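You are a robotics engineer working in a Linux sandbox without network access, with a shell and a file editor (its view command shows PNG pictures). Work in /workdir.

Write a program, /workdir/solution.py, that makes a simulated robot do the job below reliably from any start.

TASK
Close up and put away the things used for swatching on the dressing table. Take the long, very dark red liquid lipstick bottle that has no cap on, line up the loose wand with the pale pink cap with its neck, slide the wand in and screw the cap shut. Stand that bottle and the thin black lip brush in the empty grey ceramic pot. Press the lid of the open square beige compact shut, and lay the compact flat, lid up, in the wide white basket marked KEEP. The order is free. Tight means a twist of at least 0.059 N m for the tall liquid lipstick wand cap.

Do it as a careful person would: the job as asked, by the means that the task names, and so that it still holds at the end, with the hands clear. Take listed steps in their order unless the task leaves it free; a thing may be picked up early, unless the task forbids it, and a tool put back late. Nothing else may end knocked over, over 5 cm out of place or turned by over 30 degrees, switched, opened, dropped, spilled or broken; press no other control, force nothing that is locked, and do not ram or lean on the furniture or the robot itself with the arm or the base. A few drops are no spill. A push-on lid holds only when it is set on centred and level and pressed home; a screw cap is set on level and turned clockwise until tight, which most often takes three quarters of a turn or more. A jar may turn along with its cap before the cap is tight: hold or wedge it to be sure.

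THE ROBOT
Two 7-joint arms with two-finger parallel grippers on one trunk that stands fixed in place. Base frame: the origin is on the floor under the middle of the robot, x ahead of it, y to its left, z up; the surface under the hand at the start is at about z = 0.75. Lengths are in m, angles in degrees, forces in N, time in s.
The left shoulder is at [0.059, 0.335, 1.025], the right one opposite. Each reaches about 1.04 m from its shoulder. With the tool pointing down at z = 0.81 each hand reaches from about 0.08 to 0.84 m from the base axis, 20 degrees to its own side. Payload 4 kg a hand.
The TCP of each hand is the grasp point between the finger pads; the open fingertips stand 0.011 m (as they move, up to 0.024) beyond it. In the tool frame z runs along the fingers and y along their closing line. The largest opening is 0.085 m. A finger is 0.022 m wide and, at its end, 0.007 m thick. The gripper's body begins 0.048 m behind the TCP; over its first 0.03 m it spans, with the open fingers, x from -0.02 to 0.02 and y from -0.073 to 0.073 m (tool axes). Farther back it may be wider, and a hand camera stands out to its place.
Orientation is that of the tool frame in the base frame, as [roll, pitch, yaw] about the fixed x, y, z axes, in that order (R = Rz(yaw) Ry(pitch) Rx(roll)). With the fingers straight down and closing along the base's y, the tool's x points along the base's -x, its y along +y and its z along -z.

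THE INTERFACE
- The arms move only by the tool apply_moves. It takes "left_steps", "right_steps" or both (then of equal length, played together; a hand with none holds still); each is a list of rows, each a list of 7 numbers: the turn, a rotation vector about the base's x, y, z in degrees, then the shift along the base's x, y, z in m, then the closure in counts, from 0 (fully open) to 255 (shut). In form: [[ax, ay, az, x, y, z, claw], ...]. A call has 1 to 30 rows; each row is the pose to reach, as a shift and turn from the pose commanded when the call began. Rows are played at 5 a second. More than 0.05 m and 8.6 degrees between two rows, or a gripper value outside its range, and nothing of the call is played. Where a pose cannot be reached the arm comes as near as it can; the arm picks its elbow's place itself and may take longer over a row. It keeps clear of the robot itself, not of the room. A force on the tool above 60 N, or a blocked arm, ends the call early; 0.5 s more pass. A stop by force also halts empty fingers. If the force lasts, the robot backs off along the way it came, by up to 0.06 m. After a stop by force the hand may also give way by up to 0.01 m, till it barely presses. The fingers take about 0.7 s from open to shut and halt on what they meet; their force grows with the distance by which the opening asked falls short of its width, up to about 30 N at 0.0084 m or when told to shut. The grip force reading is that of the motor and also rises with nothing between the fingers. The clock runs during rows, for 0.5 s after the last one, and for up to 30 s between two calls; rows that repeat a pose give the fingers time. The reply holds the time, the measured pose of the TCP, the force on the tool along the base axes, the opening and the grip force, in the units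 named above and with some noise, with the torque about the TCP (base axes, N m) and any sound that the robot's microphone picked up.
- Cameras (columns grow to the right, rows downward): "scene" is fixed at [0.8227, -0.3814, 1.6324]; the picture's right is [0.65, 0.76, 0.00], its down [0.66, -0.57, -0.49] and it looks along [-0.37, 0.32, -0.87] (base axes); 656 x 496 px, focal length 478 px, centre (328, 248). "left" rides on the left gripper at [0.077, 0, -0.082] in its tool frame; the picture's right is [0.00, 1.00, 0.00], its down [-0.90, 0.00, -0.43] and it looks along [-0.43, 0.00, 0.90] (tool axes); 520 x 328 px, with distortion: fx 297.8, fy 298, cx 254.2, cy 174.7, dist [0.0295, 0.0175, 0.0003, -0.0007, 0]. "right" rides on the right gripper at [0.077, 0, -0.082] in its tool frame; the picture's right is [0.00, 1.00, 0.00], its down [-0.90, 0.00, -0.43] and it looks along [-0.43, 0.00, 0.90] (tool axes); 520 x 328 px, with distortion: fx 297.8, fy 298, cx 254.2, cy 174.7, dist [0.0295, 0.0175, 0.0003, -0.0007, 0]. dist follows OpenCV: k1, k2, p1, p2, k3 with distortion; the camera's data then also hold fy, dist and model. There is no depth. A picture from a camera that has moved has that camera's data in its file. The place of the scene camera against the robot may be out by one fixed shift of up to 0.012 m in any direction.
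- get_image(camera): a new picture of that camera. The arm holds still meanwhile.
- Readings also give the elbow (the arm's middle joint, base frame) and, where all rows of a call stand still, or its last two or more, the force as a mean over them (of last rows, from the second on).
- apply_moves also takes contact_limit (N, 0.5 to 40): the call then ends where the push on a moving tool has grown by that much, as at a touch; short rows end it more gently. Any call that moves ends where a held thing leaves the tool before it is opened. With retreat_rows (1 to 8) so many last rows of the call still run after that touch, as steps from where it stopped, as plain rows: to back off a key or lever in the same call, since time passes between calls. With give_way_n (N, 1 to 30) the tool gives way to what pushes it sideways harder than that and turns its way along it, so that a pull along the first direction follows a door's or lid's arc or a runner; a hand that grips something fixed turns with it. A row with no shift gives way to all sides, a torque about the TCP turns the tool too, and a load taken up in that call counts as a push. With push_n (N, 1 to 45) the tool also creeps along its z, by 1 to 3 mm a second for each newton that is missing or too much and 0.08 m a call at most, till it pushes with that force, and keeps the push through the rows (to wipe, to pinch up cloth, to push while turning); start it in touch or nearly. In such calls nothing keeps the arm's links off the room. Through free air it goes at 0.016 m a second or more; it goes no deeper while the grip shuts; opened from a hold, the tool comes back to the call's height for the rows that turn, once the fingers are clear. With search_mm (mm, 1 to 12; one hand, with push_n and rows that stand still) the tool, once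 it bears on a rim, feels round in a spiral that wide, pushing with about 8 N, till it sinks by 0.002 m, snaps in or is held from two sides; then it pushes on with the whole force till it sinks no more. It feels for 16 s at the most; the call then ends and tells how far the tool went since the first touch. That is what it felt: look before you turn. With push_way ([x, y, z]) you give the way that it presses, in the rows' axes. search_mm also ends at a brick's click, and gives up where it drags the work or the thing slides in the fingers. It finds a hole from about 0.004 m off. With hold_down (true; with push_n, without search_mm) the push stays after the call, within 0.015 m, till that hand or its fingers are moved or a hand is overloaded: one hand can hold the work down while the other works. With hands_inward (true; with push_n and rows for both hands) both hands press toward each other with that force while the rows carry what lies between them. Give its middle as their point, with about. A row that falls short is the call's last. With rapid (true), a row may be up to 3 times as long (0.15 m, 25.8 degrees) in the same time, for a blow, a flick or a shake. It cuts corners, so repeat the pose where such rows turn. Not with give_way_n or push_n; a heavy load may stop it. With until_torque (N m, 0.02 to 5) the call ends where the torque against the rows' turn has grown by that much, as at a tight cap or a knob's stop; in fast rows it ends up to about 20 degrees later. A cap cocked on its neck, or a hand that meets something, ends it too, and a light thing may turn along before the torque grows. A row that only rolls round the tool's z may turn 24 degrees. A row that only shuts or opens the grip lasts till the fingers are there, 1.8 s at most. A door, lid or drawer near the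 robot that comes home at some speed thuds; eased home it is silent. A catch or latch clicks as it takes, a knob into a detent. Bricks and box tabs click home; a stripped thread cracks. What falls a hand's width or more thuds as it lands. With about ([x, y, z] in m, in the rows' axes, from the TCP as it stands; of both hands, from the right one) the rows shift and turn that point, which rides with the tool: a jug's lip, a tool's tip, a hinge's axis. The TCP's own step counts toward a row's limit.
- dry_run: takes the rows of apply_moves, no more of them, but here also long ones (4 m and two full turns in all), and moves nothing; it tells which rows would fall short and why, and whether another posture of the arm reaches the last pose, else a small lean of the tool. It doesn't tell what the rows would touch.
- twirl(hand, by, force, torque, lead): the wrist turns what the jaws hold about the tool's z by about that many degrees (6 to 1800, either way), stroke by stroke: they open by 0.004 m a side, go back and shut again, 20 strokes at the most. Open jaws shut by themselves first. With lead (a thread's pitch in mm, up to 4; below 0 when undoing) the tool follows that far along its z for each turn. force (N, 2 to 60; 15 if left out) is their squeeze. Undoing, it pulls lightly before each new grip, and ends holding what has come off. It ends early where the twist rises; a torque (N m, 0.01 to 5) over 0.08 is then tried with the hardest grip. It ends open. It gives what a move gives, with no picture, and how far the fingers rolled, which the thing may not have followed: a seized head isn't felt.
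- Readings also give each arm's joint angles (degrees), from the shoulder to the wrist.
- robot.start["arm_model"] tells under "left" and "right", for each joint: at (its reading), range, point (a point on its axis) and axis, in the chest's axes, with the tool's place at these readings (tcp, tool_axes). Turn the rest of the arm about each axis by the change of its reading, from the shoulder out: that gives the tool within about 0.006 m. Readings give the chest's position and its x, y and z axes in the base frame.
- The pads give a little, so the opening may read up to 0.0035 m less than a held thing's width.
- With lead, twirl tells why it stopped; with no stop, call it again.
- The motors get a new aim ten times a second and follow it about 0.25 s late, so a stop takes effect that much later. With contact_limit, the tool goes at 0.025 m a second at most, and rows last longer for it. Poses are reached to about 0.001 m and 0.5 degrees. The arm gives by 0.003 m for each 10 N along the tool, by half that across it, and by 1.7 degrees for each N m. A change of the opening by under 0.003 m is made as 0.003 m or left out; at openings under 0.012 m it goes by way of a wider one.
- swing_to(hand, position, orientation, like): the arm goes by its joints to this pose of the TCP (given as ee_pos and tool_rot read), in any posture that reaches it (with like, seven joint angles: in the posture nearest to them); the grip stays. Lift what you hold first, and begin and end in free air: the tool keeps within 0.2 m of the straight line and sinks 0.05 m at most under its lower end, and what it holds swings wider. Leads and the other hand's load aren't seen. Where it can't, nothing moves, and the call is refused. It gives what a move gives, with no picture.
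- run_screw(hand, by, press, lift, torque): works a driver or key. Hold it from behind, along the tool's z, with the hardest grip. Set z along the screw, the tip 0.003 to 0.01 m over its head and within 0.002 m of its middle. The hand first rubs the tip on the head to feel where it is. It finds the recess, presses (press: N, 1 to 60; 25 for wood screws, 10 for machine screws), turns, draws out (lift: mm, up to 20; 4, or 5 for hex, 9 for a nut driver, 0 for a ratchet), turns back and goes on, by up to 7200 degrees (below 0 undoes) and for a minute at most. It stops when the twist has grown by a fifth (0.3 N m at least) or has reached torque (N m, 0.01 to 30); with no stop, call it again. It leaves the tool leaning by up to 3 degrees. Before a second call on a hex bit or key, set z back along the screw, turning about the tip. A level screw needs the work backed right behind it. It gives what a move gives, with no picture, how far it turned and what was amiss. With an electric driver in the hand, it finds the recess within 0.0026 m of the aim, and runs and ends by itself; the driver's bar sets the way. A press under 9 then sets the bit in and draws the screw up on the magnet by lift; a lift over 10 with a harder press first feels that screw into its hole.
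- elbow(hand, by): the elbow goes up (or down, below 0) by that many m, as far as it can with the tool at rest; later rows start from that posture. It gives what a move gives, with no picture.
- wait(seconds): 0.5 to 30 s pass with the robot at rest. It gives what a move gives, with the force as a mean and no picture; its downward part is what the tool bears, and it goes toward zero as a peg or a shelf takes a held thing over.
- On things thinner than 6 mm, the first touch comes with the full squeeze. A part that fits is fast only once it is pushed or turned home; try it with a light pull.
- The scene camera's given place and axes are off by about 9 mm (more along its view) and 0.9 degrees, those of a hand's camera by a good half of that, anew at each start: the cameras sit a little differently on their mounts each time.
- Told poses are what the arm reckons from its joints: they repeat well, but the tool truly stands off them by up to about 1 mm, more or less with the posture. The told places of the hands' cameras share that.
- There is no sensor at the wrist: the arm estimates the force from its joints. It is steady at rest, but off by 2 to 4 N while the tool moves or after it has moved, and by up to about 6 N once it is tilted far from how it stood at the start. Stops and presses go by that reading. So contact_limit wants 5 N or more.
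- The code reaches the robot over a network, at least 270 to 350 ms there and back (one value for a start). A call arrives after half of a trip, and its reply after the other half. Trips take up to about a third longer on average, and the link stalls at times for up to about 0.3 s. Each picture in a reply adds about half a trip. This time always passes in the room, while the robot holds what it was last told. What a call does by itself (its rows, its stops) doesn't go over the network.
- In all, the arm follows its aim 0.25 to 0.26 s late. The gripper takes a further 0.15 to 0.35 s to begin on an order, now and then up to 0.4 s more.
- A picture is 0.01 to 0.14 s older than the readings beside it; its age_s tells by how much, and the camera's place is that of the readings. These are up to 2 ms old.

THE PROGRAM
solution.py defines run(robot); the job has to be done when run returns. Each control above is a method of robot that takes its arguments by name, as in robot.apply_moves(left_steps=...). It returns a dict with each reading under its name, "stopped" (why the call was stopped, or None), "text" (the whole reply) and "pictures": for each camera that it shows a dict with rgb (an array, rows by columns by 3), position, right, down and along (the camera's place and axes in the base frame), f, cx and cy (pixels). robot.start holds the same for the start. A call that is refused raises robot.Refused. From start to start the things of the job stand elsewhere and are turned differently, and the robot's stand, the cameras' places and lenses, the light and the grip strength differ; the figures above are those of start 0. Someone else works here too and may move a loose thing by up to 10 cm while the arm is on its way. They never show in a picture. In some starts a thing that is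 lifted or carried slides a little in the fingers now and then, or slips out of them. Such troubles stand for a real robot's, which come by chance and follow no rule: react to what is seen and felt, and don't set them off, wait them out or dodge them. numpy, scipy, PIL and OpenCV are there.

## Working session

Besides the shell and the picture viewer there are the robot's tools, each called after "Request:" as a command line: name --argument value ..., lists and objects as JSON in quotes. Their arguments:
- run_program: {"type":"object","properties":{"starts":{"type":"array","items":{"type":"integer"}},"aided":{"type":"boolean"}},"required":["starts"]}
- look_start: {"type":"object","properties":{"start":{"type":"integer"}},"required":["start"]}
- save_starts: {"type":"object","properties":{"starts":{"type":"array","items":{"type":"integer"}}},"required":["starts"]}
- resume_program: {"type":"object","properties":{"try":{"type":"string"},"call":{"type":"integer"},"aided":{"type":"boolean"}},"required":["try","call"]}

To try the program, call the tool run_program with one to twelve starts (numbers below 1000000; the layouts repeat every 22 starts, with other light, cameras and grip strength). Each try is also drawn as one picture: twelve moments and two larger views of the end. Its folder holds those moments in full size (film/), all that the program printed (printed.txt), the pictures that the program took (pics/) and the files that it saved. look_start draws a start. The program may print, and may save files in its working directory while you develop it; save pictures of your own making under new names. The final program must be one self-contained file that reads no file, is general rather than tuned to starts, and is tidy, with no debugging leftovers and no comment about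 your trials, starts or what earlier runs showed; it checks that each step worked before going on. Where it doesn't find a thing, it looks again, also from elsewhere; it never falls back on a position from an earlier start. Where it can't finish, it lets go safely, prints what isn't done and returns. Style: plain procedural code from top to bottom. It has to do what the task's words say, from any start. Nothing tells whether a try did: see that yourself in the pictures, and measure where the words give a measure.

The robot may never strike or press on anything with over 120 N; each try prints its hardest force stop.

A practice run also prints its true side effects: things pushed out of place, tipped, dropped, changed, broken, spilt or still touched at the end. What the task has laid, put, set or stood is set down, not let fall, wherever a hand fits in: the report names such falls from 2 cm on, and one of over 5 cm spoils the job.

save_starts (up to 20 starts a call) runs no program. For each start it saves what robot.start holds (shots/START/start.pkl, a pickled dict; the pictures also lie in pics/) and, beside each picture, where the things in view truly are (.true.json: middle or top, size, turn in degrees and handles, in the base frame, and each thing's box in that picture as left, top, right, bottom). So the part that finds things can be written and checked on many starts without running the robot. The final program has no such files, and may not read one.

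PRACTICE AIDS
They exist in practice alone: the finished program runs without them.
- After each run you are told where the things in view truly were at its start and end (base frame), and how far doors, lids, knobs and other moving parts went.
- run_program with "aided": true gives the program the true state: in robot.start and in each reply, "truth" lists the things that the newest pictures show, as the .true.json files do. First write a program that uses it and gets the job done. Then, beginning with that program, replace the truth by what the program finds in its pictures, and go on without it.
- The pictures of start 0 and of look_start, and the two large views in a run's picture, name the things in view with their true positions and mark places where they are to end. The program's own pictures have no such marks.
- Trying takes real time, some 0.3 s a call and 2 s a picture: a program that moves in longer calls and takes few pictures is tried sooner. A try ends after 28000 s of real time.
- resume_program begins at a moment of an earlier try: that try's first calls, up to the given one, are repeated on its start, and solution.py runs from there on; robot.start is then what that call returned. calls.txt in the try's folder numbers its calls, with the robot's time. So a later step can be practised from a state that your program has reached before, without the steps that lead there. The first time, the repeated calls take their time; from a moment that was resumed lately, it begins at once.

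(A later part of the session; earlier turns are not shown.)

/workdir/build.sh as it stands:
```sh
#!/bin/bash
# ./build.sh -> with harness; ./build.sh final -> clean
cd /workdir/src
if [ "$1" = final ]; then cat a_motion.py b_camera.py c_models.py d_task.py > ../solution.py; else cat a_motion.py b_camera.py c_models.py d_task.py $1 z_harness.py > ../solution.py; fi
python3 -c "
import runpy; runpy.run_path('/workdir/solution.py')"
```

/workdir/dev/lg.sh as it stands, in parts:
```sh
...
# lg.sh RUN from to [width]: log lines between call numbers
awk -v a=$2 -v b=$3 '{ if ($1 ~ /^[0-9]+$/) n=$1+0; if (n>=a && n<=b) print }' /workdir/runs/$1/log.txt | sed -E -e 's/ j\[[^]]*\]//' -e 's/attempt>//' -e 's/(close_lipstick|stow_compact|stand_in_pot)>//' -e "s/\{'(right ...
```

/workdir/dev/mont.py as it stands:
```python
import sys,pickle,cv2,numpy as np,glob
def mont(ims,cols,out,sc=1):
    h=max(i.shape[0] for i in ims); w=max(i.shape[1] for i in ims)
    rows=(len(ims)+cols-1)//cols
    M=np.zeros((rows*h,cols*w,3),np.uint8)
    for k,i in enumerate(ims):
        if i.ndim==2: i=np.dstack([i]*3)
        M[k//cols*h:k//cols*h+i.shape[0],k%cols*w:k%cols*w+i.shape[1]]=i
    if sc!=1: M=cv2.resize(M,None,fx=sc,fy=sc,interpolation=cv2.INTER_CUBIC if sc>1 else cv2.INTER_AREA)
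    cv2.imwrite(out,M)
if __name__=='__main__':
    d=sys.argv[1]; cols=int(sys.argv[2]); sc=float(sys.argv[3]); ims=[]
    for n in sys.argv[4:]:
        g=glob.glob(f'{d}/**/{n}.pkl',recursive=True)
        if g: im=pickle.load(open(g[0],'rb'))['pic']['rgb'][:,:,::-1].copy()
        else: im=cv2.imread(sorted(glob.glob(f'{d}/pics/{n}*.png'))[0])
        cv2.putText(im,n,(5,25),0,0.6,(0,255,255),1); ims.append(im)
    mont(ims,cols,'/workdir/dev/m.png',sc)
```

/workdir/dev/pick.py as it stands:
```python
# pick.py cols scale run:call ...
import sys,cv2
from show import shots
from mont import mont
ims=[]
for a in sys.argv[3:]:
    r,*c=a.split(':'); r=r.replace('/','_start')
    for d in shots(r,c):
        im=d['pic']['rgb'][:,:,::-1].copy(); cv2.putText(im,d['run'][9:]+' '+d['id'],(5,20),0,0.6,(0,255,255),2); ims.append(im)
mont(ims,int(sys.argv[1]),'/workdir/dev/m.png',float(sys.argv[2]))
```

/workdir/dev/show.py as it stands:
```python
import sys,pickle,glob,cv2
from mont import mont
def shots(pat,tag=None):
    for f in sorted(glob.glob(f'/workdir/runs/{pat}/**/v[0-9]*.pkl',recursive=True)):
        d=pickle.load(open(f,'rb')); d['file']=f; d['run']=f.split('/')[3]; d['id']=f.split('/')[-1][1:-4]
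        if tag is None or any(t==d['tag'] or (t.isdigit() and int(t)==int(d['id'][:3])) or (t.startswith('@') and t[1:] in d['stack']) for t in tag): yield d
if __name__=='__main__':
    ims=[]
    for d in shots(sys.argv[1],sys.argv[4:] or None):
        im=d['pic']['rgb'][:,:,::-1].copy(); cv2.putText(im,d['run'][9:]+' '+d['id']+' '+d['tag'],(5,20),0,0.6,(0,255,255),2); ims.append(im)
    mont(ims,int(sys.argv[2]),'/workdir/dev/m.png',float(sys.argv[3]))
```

Request:
run_program --starts '[155,174,194,156,170,159]' --aided true

```text
start 155: the program ran to its end; ended at 951 s after 481 calls; force stops 0; side effects: liquid/cap on the floor; blush was dropped, not set down; blush compact was let fall 5 cm into its place; picture: runs/032_start155/film.png
truly, at the start (base frame, m): lip brush middle [0.353, -0.23, 0.753], turned -90.0 degrees; brush pot top [0.682, -0.093, 0.754], turned 76.0 degrees; tall liquid lipstick middle [0.384, 0.1, 0.758], turned -90.0 degrees; blush compact lid middle [0.345, -0.006, 0.793], turned to 80.0 degrees (shut 0.0, open 135.0); blush compact middle [0.362, 0.02, 0.754], turned 147.0 degrees; keep basket top [0.588, 0.097, 0.752], turned -6.0 degrees; tall liquid lipstick wand cap middle [0.435, 0.24, 0.758], turned -90.0 degrees; round liquid lipstick wand cap middle [0.61, 0.382, 0.758], turned -139.0 degrees; round liquid lipstick middle [0.595, 0.399, 0.758], turned -139.0 degrees; lipstick carton flap middle [0.609, 0.498, 0.832], turned to -0.0 degrees (shut 0.0, open 170.0); lipstick carton flap middle [0.635, 0.5, 0.832], turned to -0.0 degrees (shut 0.0, open 170.0); keep basket middle [0.588, 0.097, 0.778], turned -6.0 degrees; lipstick carton middle [0.609, 0.498, 0.792], turned -86.0 degrees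; clear-topped lipstick cap middle [0.599, 0.52, 0.803], turned -86.0 degrees; lipstick twist barrel middle [0.599, 0.52, 0.8], turned to -0.0 degrees (shut 0.0, open 360.0); swatch tile middle [0.735, 0.293, 0.753], turned 0.0 degrees
truly, at the end (base frame, m): lip brush middle [0.66, -0.085, 0.826], turned 86.0 degrees; tall liquid lipstick middle [0.454, -0.047, 0.759], turned 60.0 degrees; blush compact lid middle [0.588, 0.098, 0.764], turned to -0.0 degrees (shut 0.0, open 135.0); blush compact middle [0.588, 0.098, 0.757], turned -5.0 degrees; keep basket top [0.59, 0.097, 0.752], turned -6.0 degrees; lipstick carton flap middle [0.609, 0.498, 0.832], turned to -0.0 degrees (shut 0.0, open 170.0); round liquid lipstick middle [0.595, 0.399, 0.758], turned -139.0 degrees; clear-topped lipstick cap middle [0.599, 0.52, 0.803], turned -86.0 degrees; lipstick carton middle [0.609, 0.498, 0.792], turned -86.0 degrees; clear-topped lipstick cap middle [0.599, 0.539, 0.803], turned -86.0 degrees; round liquid lipstick wand cap middle [0.61, 0.382, 0.758], turned -139.0 degrees; clear-topped lipstick cap middle [0.596, 0.561, 0.803], turned -86.0 degrees; lipstick carton middle [0.635, 0.5, 0.792], turned -86.0 degrees; cooler door middle [0.737, -0.365, 0.88], turned to 0.0 degrees (shut 0.0, open 115.0); round lip stain middle [0.601, 0.606, 0.801], turned 6.0 degrees; square lip stain wand cap middle [0.592, 0.646, 0.786], turned -176.0 degrees
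truly, parts that move: blush compact lid turns from 0 (shut) to 135 (open) degrees: 80 at the start, -0 to 80 on the way, -0 at the end; lipstick carton flap turns from 0 (shut) to 170 (open) degrees: -0 at the start, -0 to -0 on the way, -0 at the end; lipstick carton flap turns from 0 (shut) to 170 (open) degrees: -0 at the start, -0 to -0 on the way, -0 at the end; lipstick twist barrel turns from 0 (shut) to 360 (open) degrees: -0 at the start, -0 to -0 on the way, -0 at the end; lipstick twist barrel turns from 0 (shut) to 360 (open) degrees: -0 at the start, -0 to -0 on the way, -0 at the end; lipstick bullet slides from 0 (shut) to 16 (open) mm: -0 at the start, -0 to -0 on the way, -0 at the end; lipstick twist barrel turns from 0 (shut) to 360 (open) degrees: -0 at the start, -0 to -0 on the way, -0 at the end; cooler door turns from 0 (shut) to 115 (open) degrees: 0 at the start, 0 to 0 on the way, 0 at the end
Not done: screw the lipstick shut; stand the lipstick in the pot.

start 174: the program ran to its end; ended at 935 s after 456 calls; force stops 0; side effects: none; picture: runs/032_start174/film.png
truly, at the start (base frame, m): lip brush middle [0.403, -0.18, 0.753], turned -90.0 degrees; brush pot top [0.611, -0.177, 0.754], turned -124.0 degrees; tall liquid lipstick middle [0.434, 0.15, 0.758], turned -90.0 degrees; blush compact lid middle [0.426, -0.102, 0.793], turned to 80.0 degrees (shut 0.0, open 135.0); blush compact middle [0.449, -0.081, 0.754], turned 132.0 degrees; keep basket top [0.674, 0.05, 0.752], turned 99.0 degrees; tall liquid lipstick wand cap middle [0.485, 0.29, 0.758], turned -90.0 degrees; keep basket middle [0.674, 0.05, 0.778], turned 99.0 degrees; brush pot middle [0.611, -0.177, 0.792], turned -124.0 degrees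; cooler door middle [0.787, -0.315, 0.88], turned to 0.0 degrees (shut 0.0, open 115.0); round liquid lipstick wand cap middle [0.66, 0.432, 0.758], turned -139.0 degrees; round liquid lipstick middle [0.646, 0.449, 0.758], turned -139.0 degrees; swatch tile middle [0.785, 0.343, 0.753], turned 0.0 degrees
truly, at the end (base frame, m): lip brush middle [0.617, -0.19, 0.818], turned 53.0 degrees; brush pot top [0.611, -0.177, 0.754], turned -124.0 degrees; tall liquid lipstick middle [0.62, -0.179, 0.8], turned -137.0 degrees; blush compact lid middle [0.645, 0.088, 0.764], turned to -0.0 degrees (shut 0.0, open 135.0); blush compact middle [0.645, 0.088, 0.757], turned -171.0 degrees; keep basket top [0.675, 0.049, 0.752], turned 99.0 degrees; tall liquid lipstick wand cap middle [0.624, -0.181, 0.813], turned 38.0 degrees; round liquid lipstick middle [0.646, 0.449, 0.758], turned -139.0 degrees; lipstick carton flap middle [0.659, 0.548, 0.832], turned to -0.0 degrees (shut 0.0, open 170.0); brush pot middle [0.611, -0.177, 0.792], turned -124.0 degrees; round liquid lipstick wand cap middle [0.66, 0.432, 0.758], turned -139.0 degrees; clear-topped lipstick cap middle [0.65, 0.57, 0.803], turned -86.0 degrees; lipstick carton flap middle [0.686, 0.55, 0.832], turned to -0.0 degrees (shut 0.0, open 170.0); lipstick carton middle [0.659, 0.548, 0.792], turned -86.0 degrees; clear-topped lipstick cap middle [0.649, 0.589, 0.803], turned -86.0 degrees; clear-topped lipstick cap middle [0.646, 0.611, 0.803], turned -86.0 degrees
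truly, parts that move: blush compact lid turns from 0 (shut) to 135 (open) degrees: 80 at the start, -0 to 80 on the way, -0 at the end; cooler door turns from 0 (shut) to 115 (open) degrees: 0 at the start, 0 to 0 on the way, 0 at the end; parcel scale tare button slides from 0 (shut) to 2 (open) mm: -0 at the start, -0 to -0 on the way, -0 at the end; lipstick carton flap turns from 0 (shut) to 170 (open) degrees: -0 at the start, -0 to -0 on the way, -0 at the end; lipstick carton flap turns from 0 (shut) to 170 (open) degrees: -0 at the start, -0 to -0 on the way, -0 at the end
Done.

start 194: the program ran to its end; ended at 702 s after 342 calls; force stops 0; side effects: none; picture: runs/032_start194/film.png
truly, at the start (base frame, m): lip brush middle [0.453, -0.18, 0.753], turned -90.0 degrees; brush pot top [0.745, -0.066, 0.754], turned -172.0 degrees; tall liquid lipstick middle [0.484, 0.15, 0.758], turned -90.0 degrees; blush compact lid middle [0.621, -0.139, 0.793], turned to 80.0 degrees (shut 0.0, open 135.0); blush compact middle [0.649, -0.124, 0.754], turned 118.0 degrees; keep basket top [0.738, 0.139, 0.752], turned 82.0 degrees; tall liquid lipstick wand cap middle [0.535, 0.29, 0.758], turned -90.0 degrees; keep basket middle [0.738, 0.139, 0.778], turned 82.0 degrees; round liquid lipstick wand cap middle [0.71, 0.432, 0.758], turned -139.0 degrees; round liquid lipstick middle [0.695, 0.449, 0.758], turned -139.0 degrees; brush pot middle [0.745, -0.066, 0.792], turned -172.0 degrees
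truly, at the end (base frame, m): lip brush middle [0.732, -0.059, 0.817], turned 92.0 degrees; tall liquid lipstick middle [0.662, 0.006, 0.759], turned -118.0 degrees; blush compact lid middle [0.725, 0.172, 0.764], turned to -0.0 degrees (shut 0.0, open 135.0); blush compact middle [0.725, 0.172, 0.757], turned 174.0 degrees; keep basket top [0.742, 0.147, 0.752], turned 84.0 degrees; tall liquid lipstick wand cap middle [0.563, 0.302, 0.759], turned -60.0 degrees; round liquid lipstick middle [0.695, 0.449, 0.758], turned -139.0 degrees; round liquid lipstick wand cap middle [0.71, 0.432, 0.758], turned -139.0 degrees; cooler door middle [0.837, -0.315, 0.88], turned to 0.0 degrees (shut 0.0, open 115.0)
truly, parts that move: blush compact lid turns from 0 (shut) to 135 (open) degrees: 80 at the start, -0 to 80 on the way, -0 at the end; lipstick carton flap turns from 0 (shut) to 170 (open) degrees: -0 at the start, -0 to -0 on the way, -0 at the end; lipstick carton flap turns from 0 (shut) to 170 (open) degrees: -0 at the start, -0 to -0 on the way, -0 at the end; cooler door turns from 0 (shut) to 115 (open) degrees: 0 at the start, 0 to 0 on the way, 0 at the end; parcel scale tare button slides from 0 (shut) to 2 (open) mm: -0 at the start, -0 to -0 on the way, -0 at the end; make-up remover spray trigger turns from 0 (shut) to 20 (open) degrees: -0 at the start, -0 to -0 on the way, -0 at the end
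Not done: screw the lipstick shut; stand the lipstick in the pot.

start 156: the program ran to its end; ended at 1206 s after 558 calls; force stops 0; side effects: none; picture: runs/032_start156/film.png
truly, at the start (base frame, m): lip brush middle [0.453, -0.23, 0.753], turned -90.0 degrees; brush pot top [0.77, -0.283, 0.754], turned -164.0 degrees; tall liquid lipstick middle [0.484, 0.1, 0.758], turned -90.0 degrees; blush compact lid middle [0.565, -0.023, 0.793], turned to 80.0 degrees (shut 0.0, open 135.0); blush compact middle [0.566, -0.054, 0.754], turned 2.0 degrees; keep basket top [0.748, 0.1, 0.752], turned -90.0 degrees; tall liquid lipstick wand cap middle [0.535, 0.24, 0.758], turned -90.0 degrees; keep basket middle [0.748, 0.1, 0.778], turned -90.0 degrees; round liquid lipstick middle [0.696, 0.399, 0.758], turned -139.0 degrees; round liquid lipstick wand cap middle [0.71, 0.382, 0.758], turned -139.0 degrees; brush pot middle [0.77, -0.283, 0.792], turned -164.0 degrees; lipstick carton flap middle [0.709, 0.498, 0.832], turned to -0.0 degrees (shut 0.0, open 170.0); cooler door middle [0.837, -0.365, 0.88], turned to 0.0 degrees (shut 0.0, open 115.0); lipstick carton flap middle [0.736, 0.5, 0.832], turned to -0.0 degrees (shut 0.0, open 170.0); lipstick carton middle [0.709, 0.498, 0.792], turned -86.0 degrees; clear-topped lipstick cap middle [0.7, 0.52, 0.803], turned -86.0 degrees
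truly, at the end (base frame, m): lip brush middle [0.754, -0.282, 0.818], turned -127.0 degrees; brush pot top [0.769, -0.282, 0.754], turned -165.0 degrees; tall liquid lipstick middle [0.764, -0.273, 0.8], turned 3.0 degrees; blush compact lid middle [0.767, 0.143, 0.764], turned to -0.0 degrees (shut 0.0, open 135.0); blush compact middle [0.767, 0.143, 0.757], turned -1.0 degrees; keep basket top [0.749, 0.101, 0.752], turned -90.0 degrees; lipstick carton flap middle [0.709, 0.498, 0.832], turned to -0.0 degrees (shut 0.0, open 170.0); round liquid lipstick middle [0.696, 0.399, 0.758], turned -139.0 degrees; clear-topped lipstick cap middle [0.7, 0.52, 0.803], turned -86.0 degrees; clear-topped lipstick cap middle [0.699, 0.539, 0.803], turned -86.0 degrees; lipstick carton middle [0.709, 0.498, 0.792], turned -86.0 degrees; lipstick carton flap middle [0.736, 0.5, 0.832], turned to -0.0 degrees (shut 0.0, open 170.0); clear-topped lipstick cap middle [0.696, 0.561, 0.803], turned -86.0 degrees; round liquid lipstick wand cap middle [0.71, 0.382, 0.758], turned -139.0 degrees; clear-topped lipstick cap middle [0.72, 0.541, 0.803], turned -90.0 degrees; tall liquid lipstick wand cap middle [0.764, -0.273, 0.813], turned 1.0 degrees
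truly, parts that move: blush compact lid turns from 0 (shut) to 135 (open) degrees: 80 at the start, -0 to 80 on the way, -0 at the end; lipstick carton flap turns from 0 (shut) to 170 (open) degrees: -0 at the start, -0 to -0 on the way, -0 at the end; cooler door turns from 0 (shut) to 115 (open) degrees: 0 at the start, 0 to 0 on the way, 0 at the end; lipstick carton flap turns from 0 (shut) to 170 (open) degrees: -0 at the start, -0 to -0 on the way, -0 at the end; lipstick twist barrel turns from 0 (shut) to 360 (open) degrees: -0 at the start, -0 to -0 on the way, -0 at the end; lipstick twist barrel turns from 0 (shut) to 360 (open) degrees: -0 at the start, -0 to -0 on the way, -0 at the end; parcel scale tare button slides from 0 (shut) to 2 (open) mm: -0 at the start, -0 to -0 on the way, -0 at the end; lipstick carton flap turns from 0 (shut) to 170 (open) degrees: -0 at the start, -0 to -0 on the way, -0 at the end
Done.

start 170: the program ran to its end; ended at 1039 s after 500 calls; force stops 0; side effects: none; picture: runs/032_start170/film.png
truly, at the start (base frame, m): lip brush middle [0.353, -0.28, 0.753], turned -90.0 degrees; brush pot top [0.624, -0.283, 0.754], turned -102.0 degrees; tall liquid lipstick middle [0.384, 0.05, 0.758], turned -90.0 degrees; blush compact lid middle [0.588, -0.136, 0.793], turned to 80.0 degrees (shut 0.0, open 135.0); blush compact middle [0.557, -0.138, 0.754], turned -87.0 degrees; keep basket top [0.648, 0.05, 0.752], turned -90.0 degrees; tall liquid lipstick wand cap middle [0.435, 0.19, 0.758], turned -90.0 degrees; keep basket middle [0.648, 0.05, 0.778], turned -90.0 degrees; brush pot middle [0.624, -0.283, 0.792], turned -102.0 degrees; cooler door middle [0.737, -0.415, 0.88], turned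 to 0.0 degrees (shut 0.0, open 115.0); round liquid lipstick wand cap middle [0.61, 0.332, 0.758], turned -139.0 degrees; round liquid lipstick middle [0.596, 0.349, 0.758], turned -139.0 degrees; swatch tile middle [0.735, 0.243, 0.753], turned 0.0 degrees; parcel scale tare button middle [0.779, -0.13, 0.769], slid to -0.0 (shut 0.0, open 0.002)
truly, at the end (base frame, m): lip brush middle [0.649, -0.265, 0.818], turned -64.0 degrees; tall liquid lipstick middle [0.65, -0.28, 0.8], turned -78.0 degrees; blush compact lid middle [0.646, 0.049, 0.764], turned to -0.0 degrees (shut 0.0, open 135.0); blush compact middle [0.646, 0.049, 0.757], turned -90.0 degrees; keep basket top [0.648, 0.05, 0.752], turned -90.0 degrees; lipstick carton flap middle [0.609, 0.448, 0.832], turned to -0.0 degrees (shut 0.0, open 170.0); clear-topped lipstick cap middle [0.6, 0.47, 0.803], turned -86.0 degrees; lipstick carton flap middle [0.636, 0.45, 0.832], turned to -0.0 degrees (shut 0.0, open 170.0); clear-topped lipstick cap middle [0.599, 0.489, 0.803], turned -86.0 degrees; lipstick carton middle [0.609, 0.448, 0.792], turned -86.0 degrees; clear-topped lipstick cap middle [0.596, 0.511, 0.803], turned -86.0 degrees; round liquid lipstick middle [0.596, 0.349, 0.758], turned -139.0 degrees; clear-topped lipstick cap middle [0.62, 0.491, 0.803], turned -90.0 degrees; tall liquid lipstick wand cap middle [0.654, -0.281, 0.813], turned -168.0 degrees; clear-topped lipstick cap middle [0.618, 0.509, 0.803], turned -91.0 degrees; clear-topped lipstick cap middle [0.641, 0.475, 0.803], turned -86.0 degrees
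truly, parts that move: blush compact lid turns from 0 (shut) to 135 (open) degrees: 80 at the start, -0 to 80 on the way, -0 at the end; cooler door turns from 0 (shut) to 115 (open) degrees: 0 at the start, 0 to 0 on the way, 0 at the end; parcel scale tare button slides from 0 (shut) to 2 (open) mm: -0 at the start, -0 to -0 on the way, -0 at the end; lipstick carton flap turns from 0 (shut) to 170 (open) degrees: -0 at the start, -0 to -0 on the way, -0 at the end; lipstick carton flap turns from 0 (shut) to 170 (open) degrees: -0 at the start, -0 to -0 on the way, -0 at the end; lipstick carton flap turns from 0 (shut) to 170 (open) degrees: -0 at the start, -0 to -0 on the way, -0 at the end
Done.

start 159: the program ran to its end; ended at 1063 s after 521 calls; force stops 0; side effects: none; picture: runs/032_start159/film.png
truly, at the start (base frame, m): lip brush middle [0.453, -0.28, 0.753], turned -90.0 degrees; brush pot top [0.788, -0.206, 0.754], turned -114.0 degrees; tall liquid lipstick middle [0.484, 0.05, 0.758], turned -90.0 degrees; blush compact lid middle [0.579, -0.229, 0.793], turned to 80.0 degrees (shut 0.0, open 135.0); blush compact middle [0.595, -0.202, 0.754], turned 149.0 degrees; keep basket top [0.695, -0.024, 0.752], turned -12.0 degrees; cooler door middle [0.837, -0.415, 0.88], turned to 0.0 degrees (shut 0.0, open 115.0); tall liquid lipstick wand cap middle [0.535, 0.19, 0.758], turned -90.0 degrees; brush pot middle [0.788, -0.206, 0.792], turned -114.0 degrees; keep basket middle [0.695, -0.024, 0.778], turned -12.0 degrees; right unit top drawer middle [0.655, -0.34, 0.612], slid to 0.0 (shut 0.0, open 0.4)
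truly, at the end (base frame, m): lip brush middle [0.771, -0.215, 0.82], turned -162.0 degrees; brush pot top [0.788, -0.206, 0.754], turned -114.0 degrees; tall liquid lipstick middle [0.786, -0.205, 0.8], turned 168.0 degrees; blush compact lid middle [0.681, -0.022, 0.764], turned to -0.0 degrees (shut 0.0, open 135.0); blush compact middle [0.681, -0.022, 0.757], turned -101.0 degrees; keep basket top [0.699, -0.026, 0.752], turned -11.0 degrees; lipstick carton flap middle [0.709, 0.448, 0.832], turned to -0.0 degrees (shut 0.0, open 170.0); clear-topped lipstick cap middle [0.7, 0.47, 0.803], turned -86.0 degrees; clear-topped lipstick cap middle [0.699, 0.489, 0.803], turned -86.0 degrees; clear-topped lipstick cap middle [0.696, 0.511, 0.803], turned -86.0 degrees; lipstick carton middle [0.709, 0.448, 0.792], turned -86.0 degrees; lipstick carton flap middle [0.736, 0.45, 0.832], turned to -0.0 degrees (shut 0.0, open 170.0); round liquid lipstick middle [0.696, 0.349, 0.758], turned -139.0 degrees; give away basket middle [0.53, 0.65, 0.778], turned -90.0 degrees; clear-topped lipstick cap middle [0.72, 0.491, 0.803], turned -90.0 degrees; clear-topped lipstick middle [0.7, 0.47, 0.766], turned -86.0 degrees
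truly, parts that move: blush compact lid turns from 0 (shut) to 135 (open) degrees: 80 at the start, -0 to 80 on the way, -0 at the end; cooler door turns from 0 (shut) to 115 (open) degrees: 0 at the start, 0 to 0 on the way, 0 at the end; right unit top drawer slides from 0 (shut) to 400 (open) mm: 0 at the start, 0 to 0 on the way, 0 at the end; lipstick carton flap turns from 0 (shut) to 170 (open) degrees: -0 at the start, -0 to -0 on the way, -0 at the end; lipstick twist barrel turns from 0 (shut) to 360 (open) degrees: -0 at the start, -0 to -0 on the way, -0 at the end; lipstick carton flap turns from 0 (shut) to 170 (open) degrees: -0 at the start, -0 to -0 on the way, -0 at the end; lipstick carton flap turns from 0 (shut) to 170 (open) degrees: -0 at the start, -0 to -0 on the way, -0 at the end; parcel scale tare button slides from 0 (shut) to 2 (open) mm: -0 at the start, -0 to -0 on the way, -0 at the end
Done.
```

```bash
cd /workdir && ./build.sh final; cat dev/lg.sh; for s in 155 194 170; do echo "=== $s"; grep -E "INJ|left the tool|pot\(\(|bas\(\(|= (stow_compact|close_lipstick|stand_in_pot)" runs/032_start$s/log.txt | sed -E 's/ F\[[^]]*\]//; s/ j\[[^]]*\]//; s/attempt>//; s/ +/ /g; s/\{[^}]*\}//' | cut -c1-230; done
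```

```text
#!/bin/bash
# lg.sh RUN from to [width]: log lines between call numbers
awk -v a=$2 -v b=$3 '{ if ($1 ~ /^[0-9]+$/) n=$1+0; if (n>=a && n<=b) print }' /workdir/runs/$1/log.txt | sed -E -e 's/ j\[[^]]*\]//' -e 's/attempt>//' -e 's/(close_lipstick|stow_compact|stand_in_pot)>//' -e "s/\{'(right|left)_mean force': \[[^]]*\]\}//" -e 's/stopped in row ([0-9]+) \((left|right) hand\): the force on the tool changed/F\1/' -e 's/>look>photograph//' -e 's/locate>confirm>look_down/LOC/' -e 's/([^0-9])0\.([0-9])/\1.\2/g' -e "s/\{[^}]*'stops so far': [0-9]+\}//" -e 's/  +/ /g' | cut -c1-${4:-220}
=== 155
 0 t0 start r p[0.4279,-0.1684,1.0563] w0.0853/0.0 bot((0.384,0.1,0.758),-90.0,90) wand((0.435,0.24,0.758),-90.0,90) brush((0.353,-0.23,0.753),-90.0,90) cmp((0.362,0.02,0.754),147.0,0) bas((0.588,0.097,0.778),-6.0,0) lid80.0
 3 t18 l survey p[0.6453,0.1299,1.0931] w0.0853/0.0 pot((0.682,-0.093,0.792),76.0,0)
 42 t95 l stow_compact>lay>carry><genexpr> p[0.5869,0.0991,0.8408] w0.0/30.2 STOP:INJ compact stow_compact>lay  cmp((0.588,0.103,0.757),-92.0,0) bas((0.588,0.097,0.778),-5.0,0)
 = stow_compact (.) -> False 
 57 t121 l stow_compact>take>feel p[0.5923,0.1073,0.7652] w0.0825/0.3 STOP:stopped in row 7 (left hand): the force on the tool changed cmp((0.589,0.103,0.757),-92.0,0) bas((0.589,0.097,0.778),-5.0,0)
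 59 t123 l stow_compact>take p[0.5899,0.1083,0.7711] w0.0825/0.0 bas((0.588,0.097,0.778),-5.0,0)
 62 t133 l stow_compact>lay>carry><genexpr> p[0.5871,0.0987,0.8447] w0.0/30.7 STOP:INJ compact stow_compact>lay  cmp((0.591,0.097,0.757),-6.0,0)
 = stow_compact (.) -> False 
 77 t158 l stow_compact>take>feel p[0.5922,0.0981,0.7652] w0.0825/1.0 STOP:stopped in row 7 (left hand): the force on the tool changed cmp((0.592,0.098,0.757),-6.0,0) bas((0.589,0.097,0.778),-5.0,0)
 78 t159 l stow_compact>take>feel p[0.5929,0.0978,0.765] w0.0825/0.3 STOP:stopped in row 4 (left hand): the force on the tool changed cmp((0.593,0.097,0.757),-6.0,0) bas((0.59,0.097,0.778),-5.0,0)
 79 t160 l stow_compact>take p[0.5916,0.098,0.7711] w0.0825/0.0 cmp((0.592,0.097,0.757),-6.0,0) bas((0.59,0.097,0.778),-6.0,0)
 = stow_compact (.) -> True 
127 t249 r close_lipstick>present>carry><genexpr> p[0.3608,-0.0448,0.792] w0.0/28.1 STOP:INJ bottle present  bot((0.352,0.039,0.759),107.0,90)
 = close_lipstick (.) -> False 
165 t331 l close_lipstick>present>carry><genexpr> p[0.3926,-0.0773,0.8202] w0.0/30.3 STOP:INJ wand present 
 = close_lipstick (.) -> False 
 = close_lipstick (.) -> False 
 = close_lipstick (.) -> False 
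 = close_lipstick (.) -> False 
 = close_lipstick (.) -> False 
 = close_lipstick (.) -> False 
 = close_lipstick (.) -> False 
 = close_lipstick (.) -> False 
 = close_lipstick (.) -> False 
406 t814 r stand_in_pot>lay_ready>lay_aside>lay>carry><genexpr> p[0.4545,-0.1478,0.7895] w0.0/29.7 STOP:stopped in row 9 (right hand): the held thing left the tool; brush((0.423,-0.174,0.753),-111.0,90)
 = stand_in_pot (.,brush) -> False 
425 t850 r stand_in_pot>carry_to_pot><genexpr> p[0.3759,-0.2163,0.831] w0.0/30.7 STOP:INJ brush carry_to_pot  brush((0.417,-0.21,0.753),-79.0,90)
 = stand_in_pot (.,brush) -> False 
 = stand_in_pot (.,brush) -> True 
=== 194
 0 t0 start r p[0.425,-0.176,1.0809] w0.0851/0.0 bot((0.484,0.15,0.758),-90.0,90) wand((0.535,0.29,0.758),-90.0,90) brush((0.453,-0.18,0.753),-90.0,90) pot((0.745,-0.066,0.792),-172.0,0) cmp((0.649,-0.124,0.754),118.0,0) bas((0.73
 42 t92 l stow_compact>lay>carry><genexpr> p[0.5444,-0.1249,0.8406] w0.0/32.2 STOP:INJ compact stow_compact>lay  cmp((0.569,-0.122,0.754),120.0,0)
 = stow_compact (.) -> False 
 63 t135 l stow_compact>lay>carry><genexpr> p[0.5449,0.0063,0.8414] w0.0/30.8 STOP:INJ compact stow_compact>lay  cmp((0.542,-0.05,0.754),136.0,0)
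 = stow_compact (.) -> False 
 = stow_compact (.) -> True 
127 t259 r close_lipstick>present>carry><genexpr> p[0.6244,-0.1351,0.7973] w0.0/29.0 STOP:INJ bottle present  bot((0.662,0.006,0.759),-118.0,90)
 = close_lipstick (.) -> False 
146 t298 r close_lipstick>lay_ready>take p[0.6657,0.0057,0.8303] w0.0315/0.1 STOP:stopped in row 1 (right hand): the force on the tool changed cmp((0.72,0.164,0.757),173.0,0) bas((0.737,0.139,0.778),83.0,0)
 = close_lipstick (.) -> False 
158 t322 l close_lipstick>lay_ready>take p[0.6434,0.0165,0.8289] w0.0325/0.2 STOP:stopped in row 1 (left hand): the force on the tool changed cmp((0.72,0.163,0.757),174.0,0) bas((0.737,0.138,0.778),83.0,0)
 = close_lipstick (.) -> False 
159 t323 l free_hands>park>travel>rise p[0.6429,0.0174,0.8795] w0.0325/0.1 cmp((0.721,0.164,0.757),174.0,0) bas((0.738,0.139,0.778),83.0,0)
171 t351 r close_lipstick>lay_ready>take p[0.6443,0.0176,0.8278] w0.0315/0.1 STOP:stopped in row 1 (right hand): the force on the tool changed cmp((0.721,0.165,0.757),174.0,0) bas((0.738,0.14,0.778),83.0,0)
 = close_lipstick (.) -> False 
184 t380 r close_lipstick>lay_ready>take p[0.6669,0.0088,0.8306] w0.0315/0.1 STOP:stopped in row 1 (right hand): the force on the tool changed cmp((0.723,0.167,0.757),174.0,0) bas((0.74,0.142,0.778),84.0,0)
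 = close_lipstick (.) -> False 
196 t401 l close_lipstick>lay_ready>take p[0.6443,0.016,0.8291] w0.0325/0.1 STOP:stopped in row 1 (left hand): the force on the tool changed bas((0.741,0.142,0.778),84.0,0)
 = close_lipstick (.) -> False 
209 t431 r close_lipstick>lay_ready>take p[0.6446,0.0186,0.8283] w0.0315/1.0 STOP:stopped in row 1 (right hand): the force on the tool changed cmp((0.724,0.169,0.757),174.0,0) bas((0.741,0.144,0.778),84.0,0)
 = close_lipstick (.) -> False 
 = close_lipstick (.) -> False 
223 t462 r free_hands>park>travel>rise p[0.6655,0.0053,0.8786] w0.0315/0.1 cmp((0.725,0.17,0.757),174.0,0) bas((0.741,0.145,0.778),84.0,0)
235 t490 r close_lipstick>lay_ready>take p[0.6662,0.0054,0.828] w0.0315/0.1 STOP:stopped in row 1 (right hand): the force on the tool changed cmp((0.725,0.171,0.757),174.0,0) bas((0.742,0.146,0.778),84.0,0)
 = close_lipstick (.) -> False 
248 t517 r close_lipstick>lay_ready>take p[0.665,0.006,0.8282] w0.0315/0.1 STOP:stopped in row 1 (right hand): the force on the tool changed cmp((0.725,0.172,0.757),174.0,0) bas((0.742,0.147,0.778),84.0,0)
 = close_lipstick (.) -> False 
282 t580 r stand_in_pot>carry_to_pot><genexpr> p[0.6567,-0.0998,0.8859] w0.0/31.3 STOP:INJ brush carry_to_pot  brush((0.687,-0.129,0.753),102.0,90)
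 = stand_in_pot (.,brush) -> False 
 = stand_in_pot (.,brush) -> True 
=== 170
 0 t0 start r p[0.4487,-0.3056,1.0533] w0.0852/0.1 bot((0.384,0.05,0.758),-90.0,90) wand((0.435,0.19,0.758),-90.0,90) brush((0.353,-0.28,0.753),-90.0,90) pot((0.624,-0.283,0.792),-102.0,0) cmp((0.557,-0.138,0.754),-87.0,0) bas((0.
 41 t90 r stow_compact>lay>carry><genexpr> p[0.6264,0.0099,0.8394] w0.0/20.1 STOP:INJ compact stow_compact>lay  cmp((0.622,0.005,0.757),-6.0,0)
 = stow_compact (.) -> False 
 57 t117 l stow_compact>take>feel p[0.6225,0.0041,0.7661] w0.0828/1.7 STOP:stopped in row 8 (left hand): the force on the tool changed bas((0.648,0.049,0.778),-90.0,0)
 58 t118 l stow_compact>take p[0.6219,0.0066,0.7711] w0.0823/0.0 bas((0.648,0.05,0.778),-90.0,0)
 62 t130 l stow_compact>lay>feel p[0.6457,0.0516,0.8065] w0.0/13.8 STOP:INJ compact stow_compact>lay  cmp((0.645,0.052,0.757),-92.0,0)
 = stow_compact (.) -> False 
 = stow_compact (.) -> True 
 = close_lipstick (.) -> False 
139 t276 r close_lipstick>present>carry><genexpr> p[0.4958,-0.1055,0.795] w0.0/20.5 STOP:INJ bottle present  bot((0.515,0.03,0.759),68.0,90)
 = close_lipstick (.) -> False 
179 t358 l close_lipstick>present>carry><genexpr> p[0.3763,-0.0379,0.82] w0.0/20.6 STOP:INJ wand present  wand((0.463,-0.265,0.758),99.0,90) brush((0.353,-0.281,0.753),-91.0,90)
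 = close_lipstick (.) -> False 
 = close_lipstick (.) -> True 
303 t657 r stand_in_pot>carry_to_pot><genexpr> p[0.5305,-0.2859,0.9455] w0.0/19.2 STOP:INJ capped bottle carry_to_pot  bot((0.521,-0.358,0.758),161.0,90) wand((0.517,-0.371,0.758),161.0,90)
 = stand_in_pot (.,capped bottle) -> False 
322 t694 r stand_in_pot>carry_to_pot><genexpr> p[0.5113,-0.3438,0.8793] w0.0/19.8 STOP:INJ capped bottle carry_to_pot  bot((0.518,-0.426,0.758),172.0,90) wand((0.516,-0.439,0.758),172.0,90)
 = stand_in_pot (.,capped bottle) -> False 
 = stand_in_pot (.,capped bottle) -> True 
391 t830 r stand_in_pot>lower_into_pot p[0.5901,-0.263,0.9837] w0.0/20.5 STOP:INJ brush lower_into_pot  brush((0.605,-0.229,0.753),-36.0,90)
 = stand_in_pot (.,brush) -> False 
438 t921 r stand_in_pot>lower_into_pot>feel p[0.5899,-0.2634,0.9699] w0.0065/24.5 STOP:stopped in row 2 (right hand): the force on the tool changed bot((0.629,-0.286,0.801),-80.0,13) wand((0.631,-0.288,0.814),-171.0,13) brush((0.6
442 t928 r stand_in_pot>lower_into_pot>feel p[0.6036,-0.287,0.9405] w0.0065/24.4 STOP:stopped in row 11 (right hand): the force on the tool change bot((0.631,-0.274,0.801),-77.0,12) wand((0.634,-0.272,0.814),-170.0,12) brush((0.61
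443 t932 r stand_in_pot>lower_into_pot>feel p[0.6035,-0.2862,0.8899] w0.0065/24.0 STOP:stopped in row 13 (right hand): the force on the tool change bot((0.636,-0.273,0.801),-77.0,15) wand((0.639,-0.271,0.813),-170.0,15) brush((0.6
447 t942 r stand_in_pot>lower_into_pot>feel p[0.598,-0.2864,0.8756] w0.0065/23.9 bot((0.637,-0.272,0.801),-77.0,15) wand((0.64,-0.271,0.813),-171.0,15) brush((0.603,-0.289,0.845),-79.0,37) pot((0.632,-0.283,0.793),-102.0,0)
448 t945 r stand_in_pot>lower_into_pot>feel p[0.5983,-0.2855,0.8589] w0.0065/24.4 bot((0.647,-0.27,0.801),-78.0,15) wand((0.65,-0.268,0.813),-172.0,15) brush((0.603,-0.288,0.829),-78.0,36) pot((0.641,-0.28,0.792),-103.0,0)
 = stand_in_pot (.,brush) -> False 
 = stand_in_pot (.,brush) -> True 
```

```bash
cd /workdir/dev && ./lg.sh 032_start155 60 92 200; echo; ./lg.sh 032_start194 140 147 260; python3 pick.py 3 1 032/194:141:145
```

```text
 60 t125 l take>set_fingers p[.5901,.1082,.7714] F[1.9,-1.1,-2.0] w.0679/37.3 
 = take (.,left,compact,(0,1,0)) -> True 
 61 t127 l lay>carry><genexpr> p[.59,.108,.842] F[.8,-.9,-2.3] w.0679/37.1 cmp((.589,.103,.827),-92.0,0)
 62 t133 l lay>carry><genexpr> p[.5871,.0987,.8447] F[1.7,.5,-1.0] w.0/30.7 STOP:INJ compact stow_compact>lay cmp((.591,.097,.757),-6.0,0)
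 = lay (.,left,([.587,.0988,.752],[.9954,-.0955,.0])) -> False 
 = stow_compact (.) -> False 
 63 t135 l free_hands>release>set_fingers p[.5871,.0988,.8447] F[1.7,.5,-.9] w.0797/.1 
 64 t136 l free_hands>park>travel>rise p[.5866,.0991,.8805] F[.6,.1,-3.0] w.0797/.1 
 65 t139 l free_hands>park>travel p[.421,.3792,.999] F[.8,.3,-.3] w.0797/.0 
 66 t142 l LOC>travel p[.5525,.1,.9245] F[.3,-.8,-.5] w.0853/.0 
 67 PIC left LOC 
 = best_of (.,(compact,open compact)) -> (1.0000,([.5928,.0983,.75],[-.1008,-.9949,.0]),compact) 
 68 t145 l look_down>travel p[.5566,.0978,.9225] F[.5,.1,-.4] w.0853/.0 
 69 PIC left look_down 
 = fit_near (.,compact,([.5928,.0983,.75],[-.1008,-.9949,.0])) -> (1.0000,([.5928,.0983,.75],[-.1008,-.9949,.0]))
 = still_there (.,compact) -> True 
 70 t147 l LOC>travel p[.5511,.0991,1.0634] F[.4,-.4,-.8] w.0853/.0 
 71 PIC left LOC 
 = best_of (.,(basket)) -> (.9796,([.5877,.0991,.75],[.9957,-.0924,.0]),basket) 
 = compact_plan () -> (left,0,([.5928,.0983,.75],[.9949,-.1008,.0]),([.5877,.0991,.752],[.9957,-.0924,.0])) 
 72 t150 l take>travel p[.594,.0975,.8796] F[.8,.0,.3] w.0853/.1 
 73 t151 l take>travel p[.5922,.0982,.8217] F[1.8,.9,-.7] w.0853/.1 
 74 PIC left take 
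 = fit_near (.,compact,([.5928,.0983,.75],[.9949,-.1008,.0])) -> (.8135,([.5918,.098,.75],[.9936,-.1132,.0]))
 = still_there (.,compact) -> True 
 75 t154 l take p[.5921,.0985,.7916] F[1.5,.9,.7] w.0853/.0 
 76 t155 l take>feel p[.5912,.0984,.7704] F[1.3,.1,.2] w.0853/.1 
 77 t158 l take>feel p[.5922,.0981,.7652] F[1.4,-.7,1.7] w.0825/1.0 STOP:F7 cmp((.592,.098,.757),-6.0,0) bas((.589,.097,.778),-5.0,0)
 78 t159 l take>feel p[.5929,.0978,.765] F[1.1,-.2,.7] w.0825/.3 STOP:F4 cmp((.593,.097,.757),-6.0,0) bas((.59,.097,.778),-5.0,0)
 = feel (.,left,[.5918,.098,.7617],.) -> .0033 
 79 t160 l take p[.5916,.098,.7711] F[1.2,.9,-1.5] w.0825/.0 cmp((.592,.097,.757),-6.0,0) bas((.59,.097,.778),-6.0,0)
 80 t162 l take>set_fingers p[.5909,.0982,.7718] F[1.3,.8,-.7] w.0679/38.1 cmp((.593,.098,.757),-6.0,0)
 = take (.,left,compact,(0,1,0)) -> True 
 81 t164 l lay>carry><genexpr> p[.5908,.0983,.8422] F[1.4,.1,-2.7] w.0679/37.5 cmp((.592,.097,.827),-6.0,0)
 82 t165 l lay>carry><genexpr> p[.5872,.0987,.8448] F[1.8,-.1,-2.3] w.0679/37.7 cmp((.589,.098,.83),-5.0,0)
 83 t168 l lay>feel p[.5873,.1,.7828] F[1.2,-.1,-1.0] w.0679/37.7 cmp((.589,.099,.768),-5.0,1)
 84 t171 l lay>feel p[.5869,.0985,.7719] F[.5,.5,.0] w.0679/37.8 STOP:F9 cmp((.588,.098,.757),-5.0,0)
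 = feel (.,left,[.5869,.0992,.7738],.) -> -.0019 
 85 t172 l lay p[.5858,.0992,.7724] F[1.3,.6,-1.7] w.0679/37.9 cmp((.587,.098,.758),-5.0,0)
 86 t173 l lay>release>set_fingers p[.586,.0991,.7726] F[1.4,1.3,-1.2] w.079/.0 cmp((.588,.098,.757),-5.0,0)
 87 t175 l lay p[.5863,.0995,.8324] F[2.6,.1,-1.5] w.0787/.1 
 = lay (.,left,([.5877,.0991,.752],[.9957,-.0924,.0])) -> True 
 88 t176 l seen_in_basket>look_down>travel>rise p[.587,.0994,.88] F[1.9,-.4,-2.9] w.0849/.1 
 89 t179 l seen_in_basket>look_down>travel p[.5519,.0988,1.0628] F[.4,-.2,-1.2] w.0853/.1 
 90 PIC left seen_in_basket>look_down 
 = stow_compact (.) -> True 
 91 t182 l free_hands>park>travel p[.4203,.3799,.9999] F[1.2,-.2,-.5] w.0853/.0 
 92 t185 l LOC>travel p[.3474,.0992,.923] F[.2,.0,-.9] w.0853/.1 

140 t287 l lay_ready>LOC>travel p[.6312,.0063,.9225] F[-.6,.2,-.8] w.0851/.0 
141 PIC left lay_ready>LOC 
 = best_of (.,(bottle)) -> (.9886,([.7049,-.0163,.7585],[-.8783,.4782,.0]),bottle) 
142 t291 l lay_ready>take>make_room>park>travel p[.4188,.3808,1.0004] F[-.2,-.9,-.2] w.0851/.2 
143 t295 r lay_ready>take>travel p[.6643,.0046,.8801] F[.3,1.6,-.5] w.0315/.1 
144 t296 r lay_ready>take>travel p[.6651,.0053,.836] F[-.2,1.0,-.9] w.0315/.0 
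145 PIC right lay_ready>take 
 = fit_near (.,bottle,([.7049,-.0163,.7585],[-.8783,.4782,.0])) -> (.9422,([.7052,-.0166,.7585],[-.8746,.4848,.0]))
 = still_there (.,bottle) -> True 
146 t298 r lay_ready>take p[.6657,.0057,.8303] F[1.1,.5,.8] w.0315/.1 STOP:F1 cmp((.72,.164,.757),173.0,0) bas((.737,.139,.778),83.0,0)
 = take (.,right,bottle,(.0450,-1,20)) -> False 
 = lay_ready (.,bottle,right,(.0450,1,0)) -> False 
 = close_lipstick (.) -> False 
147 t299 r free_hands>park>travel>rise p[.664,.0056,.8791] F[-.7,1.3,-2.2] w.0315/.0 
```

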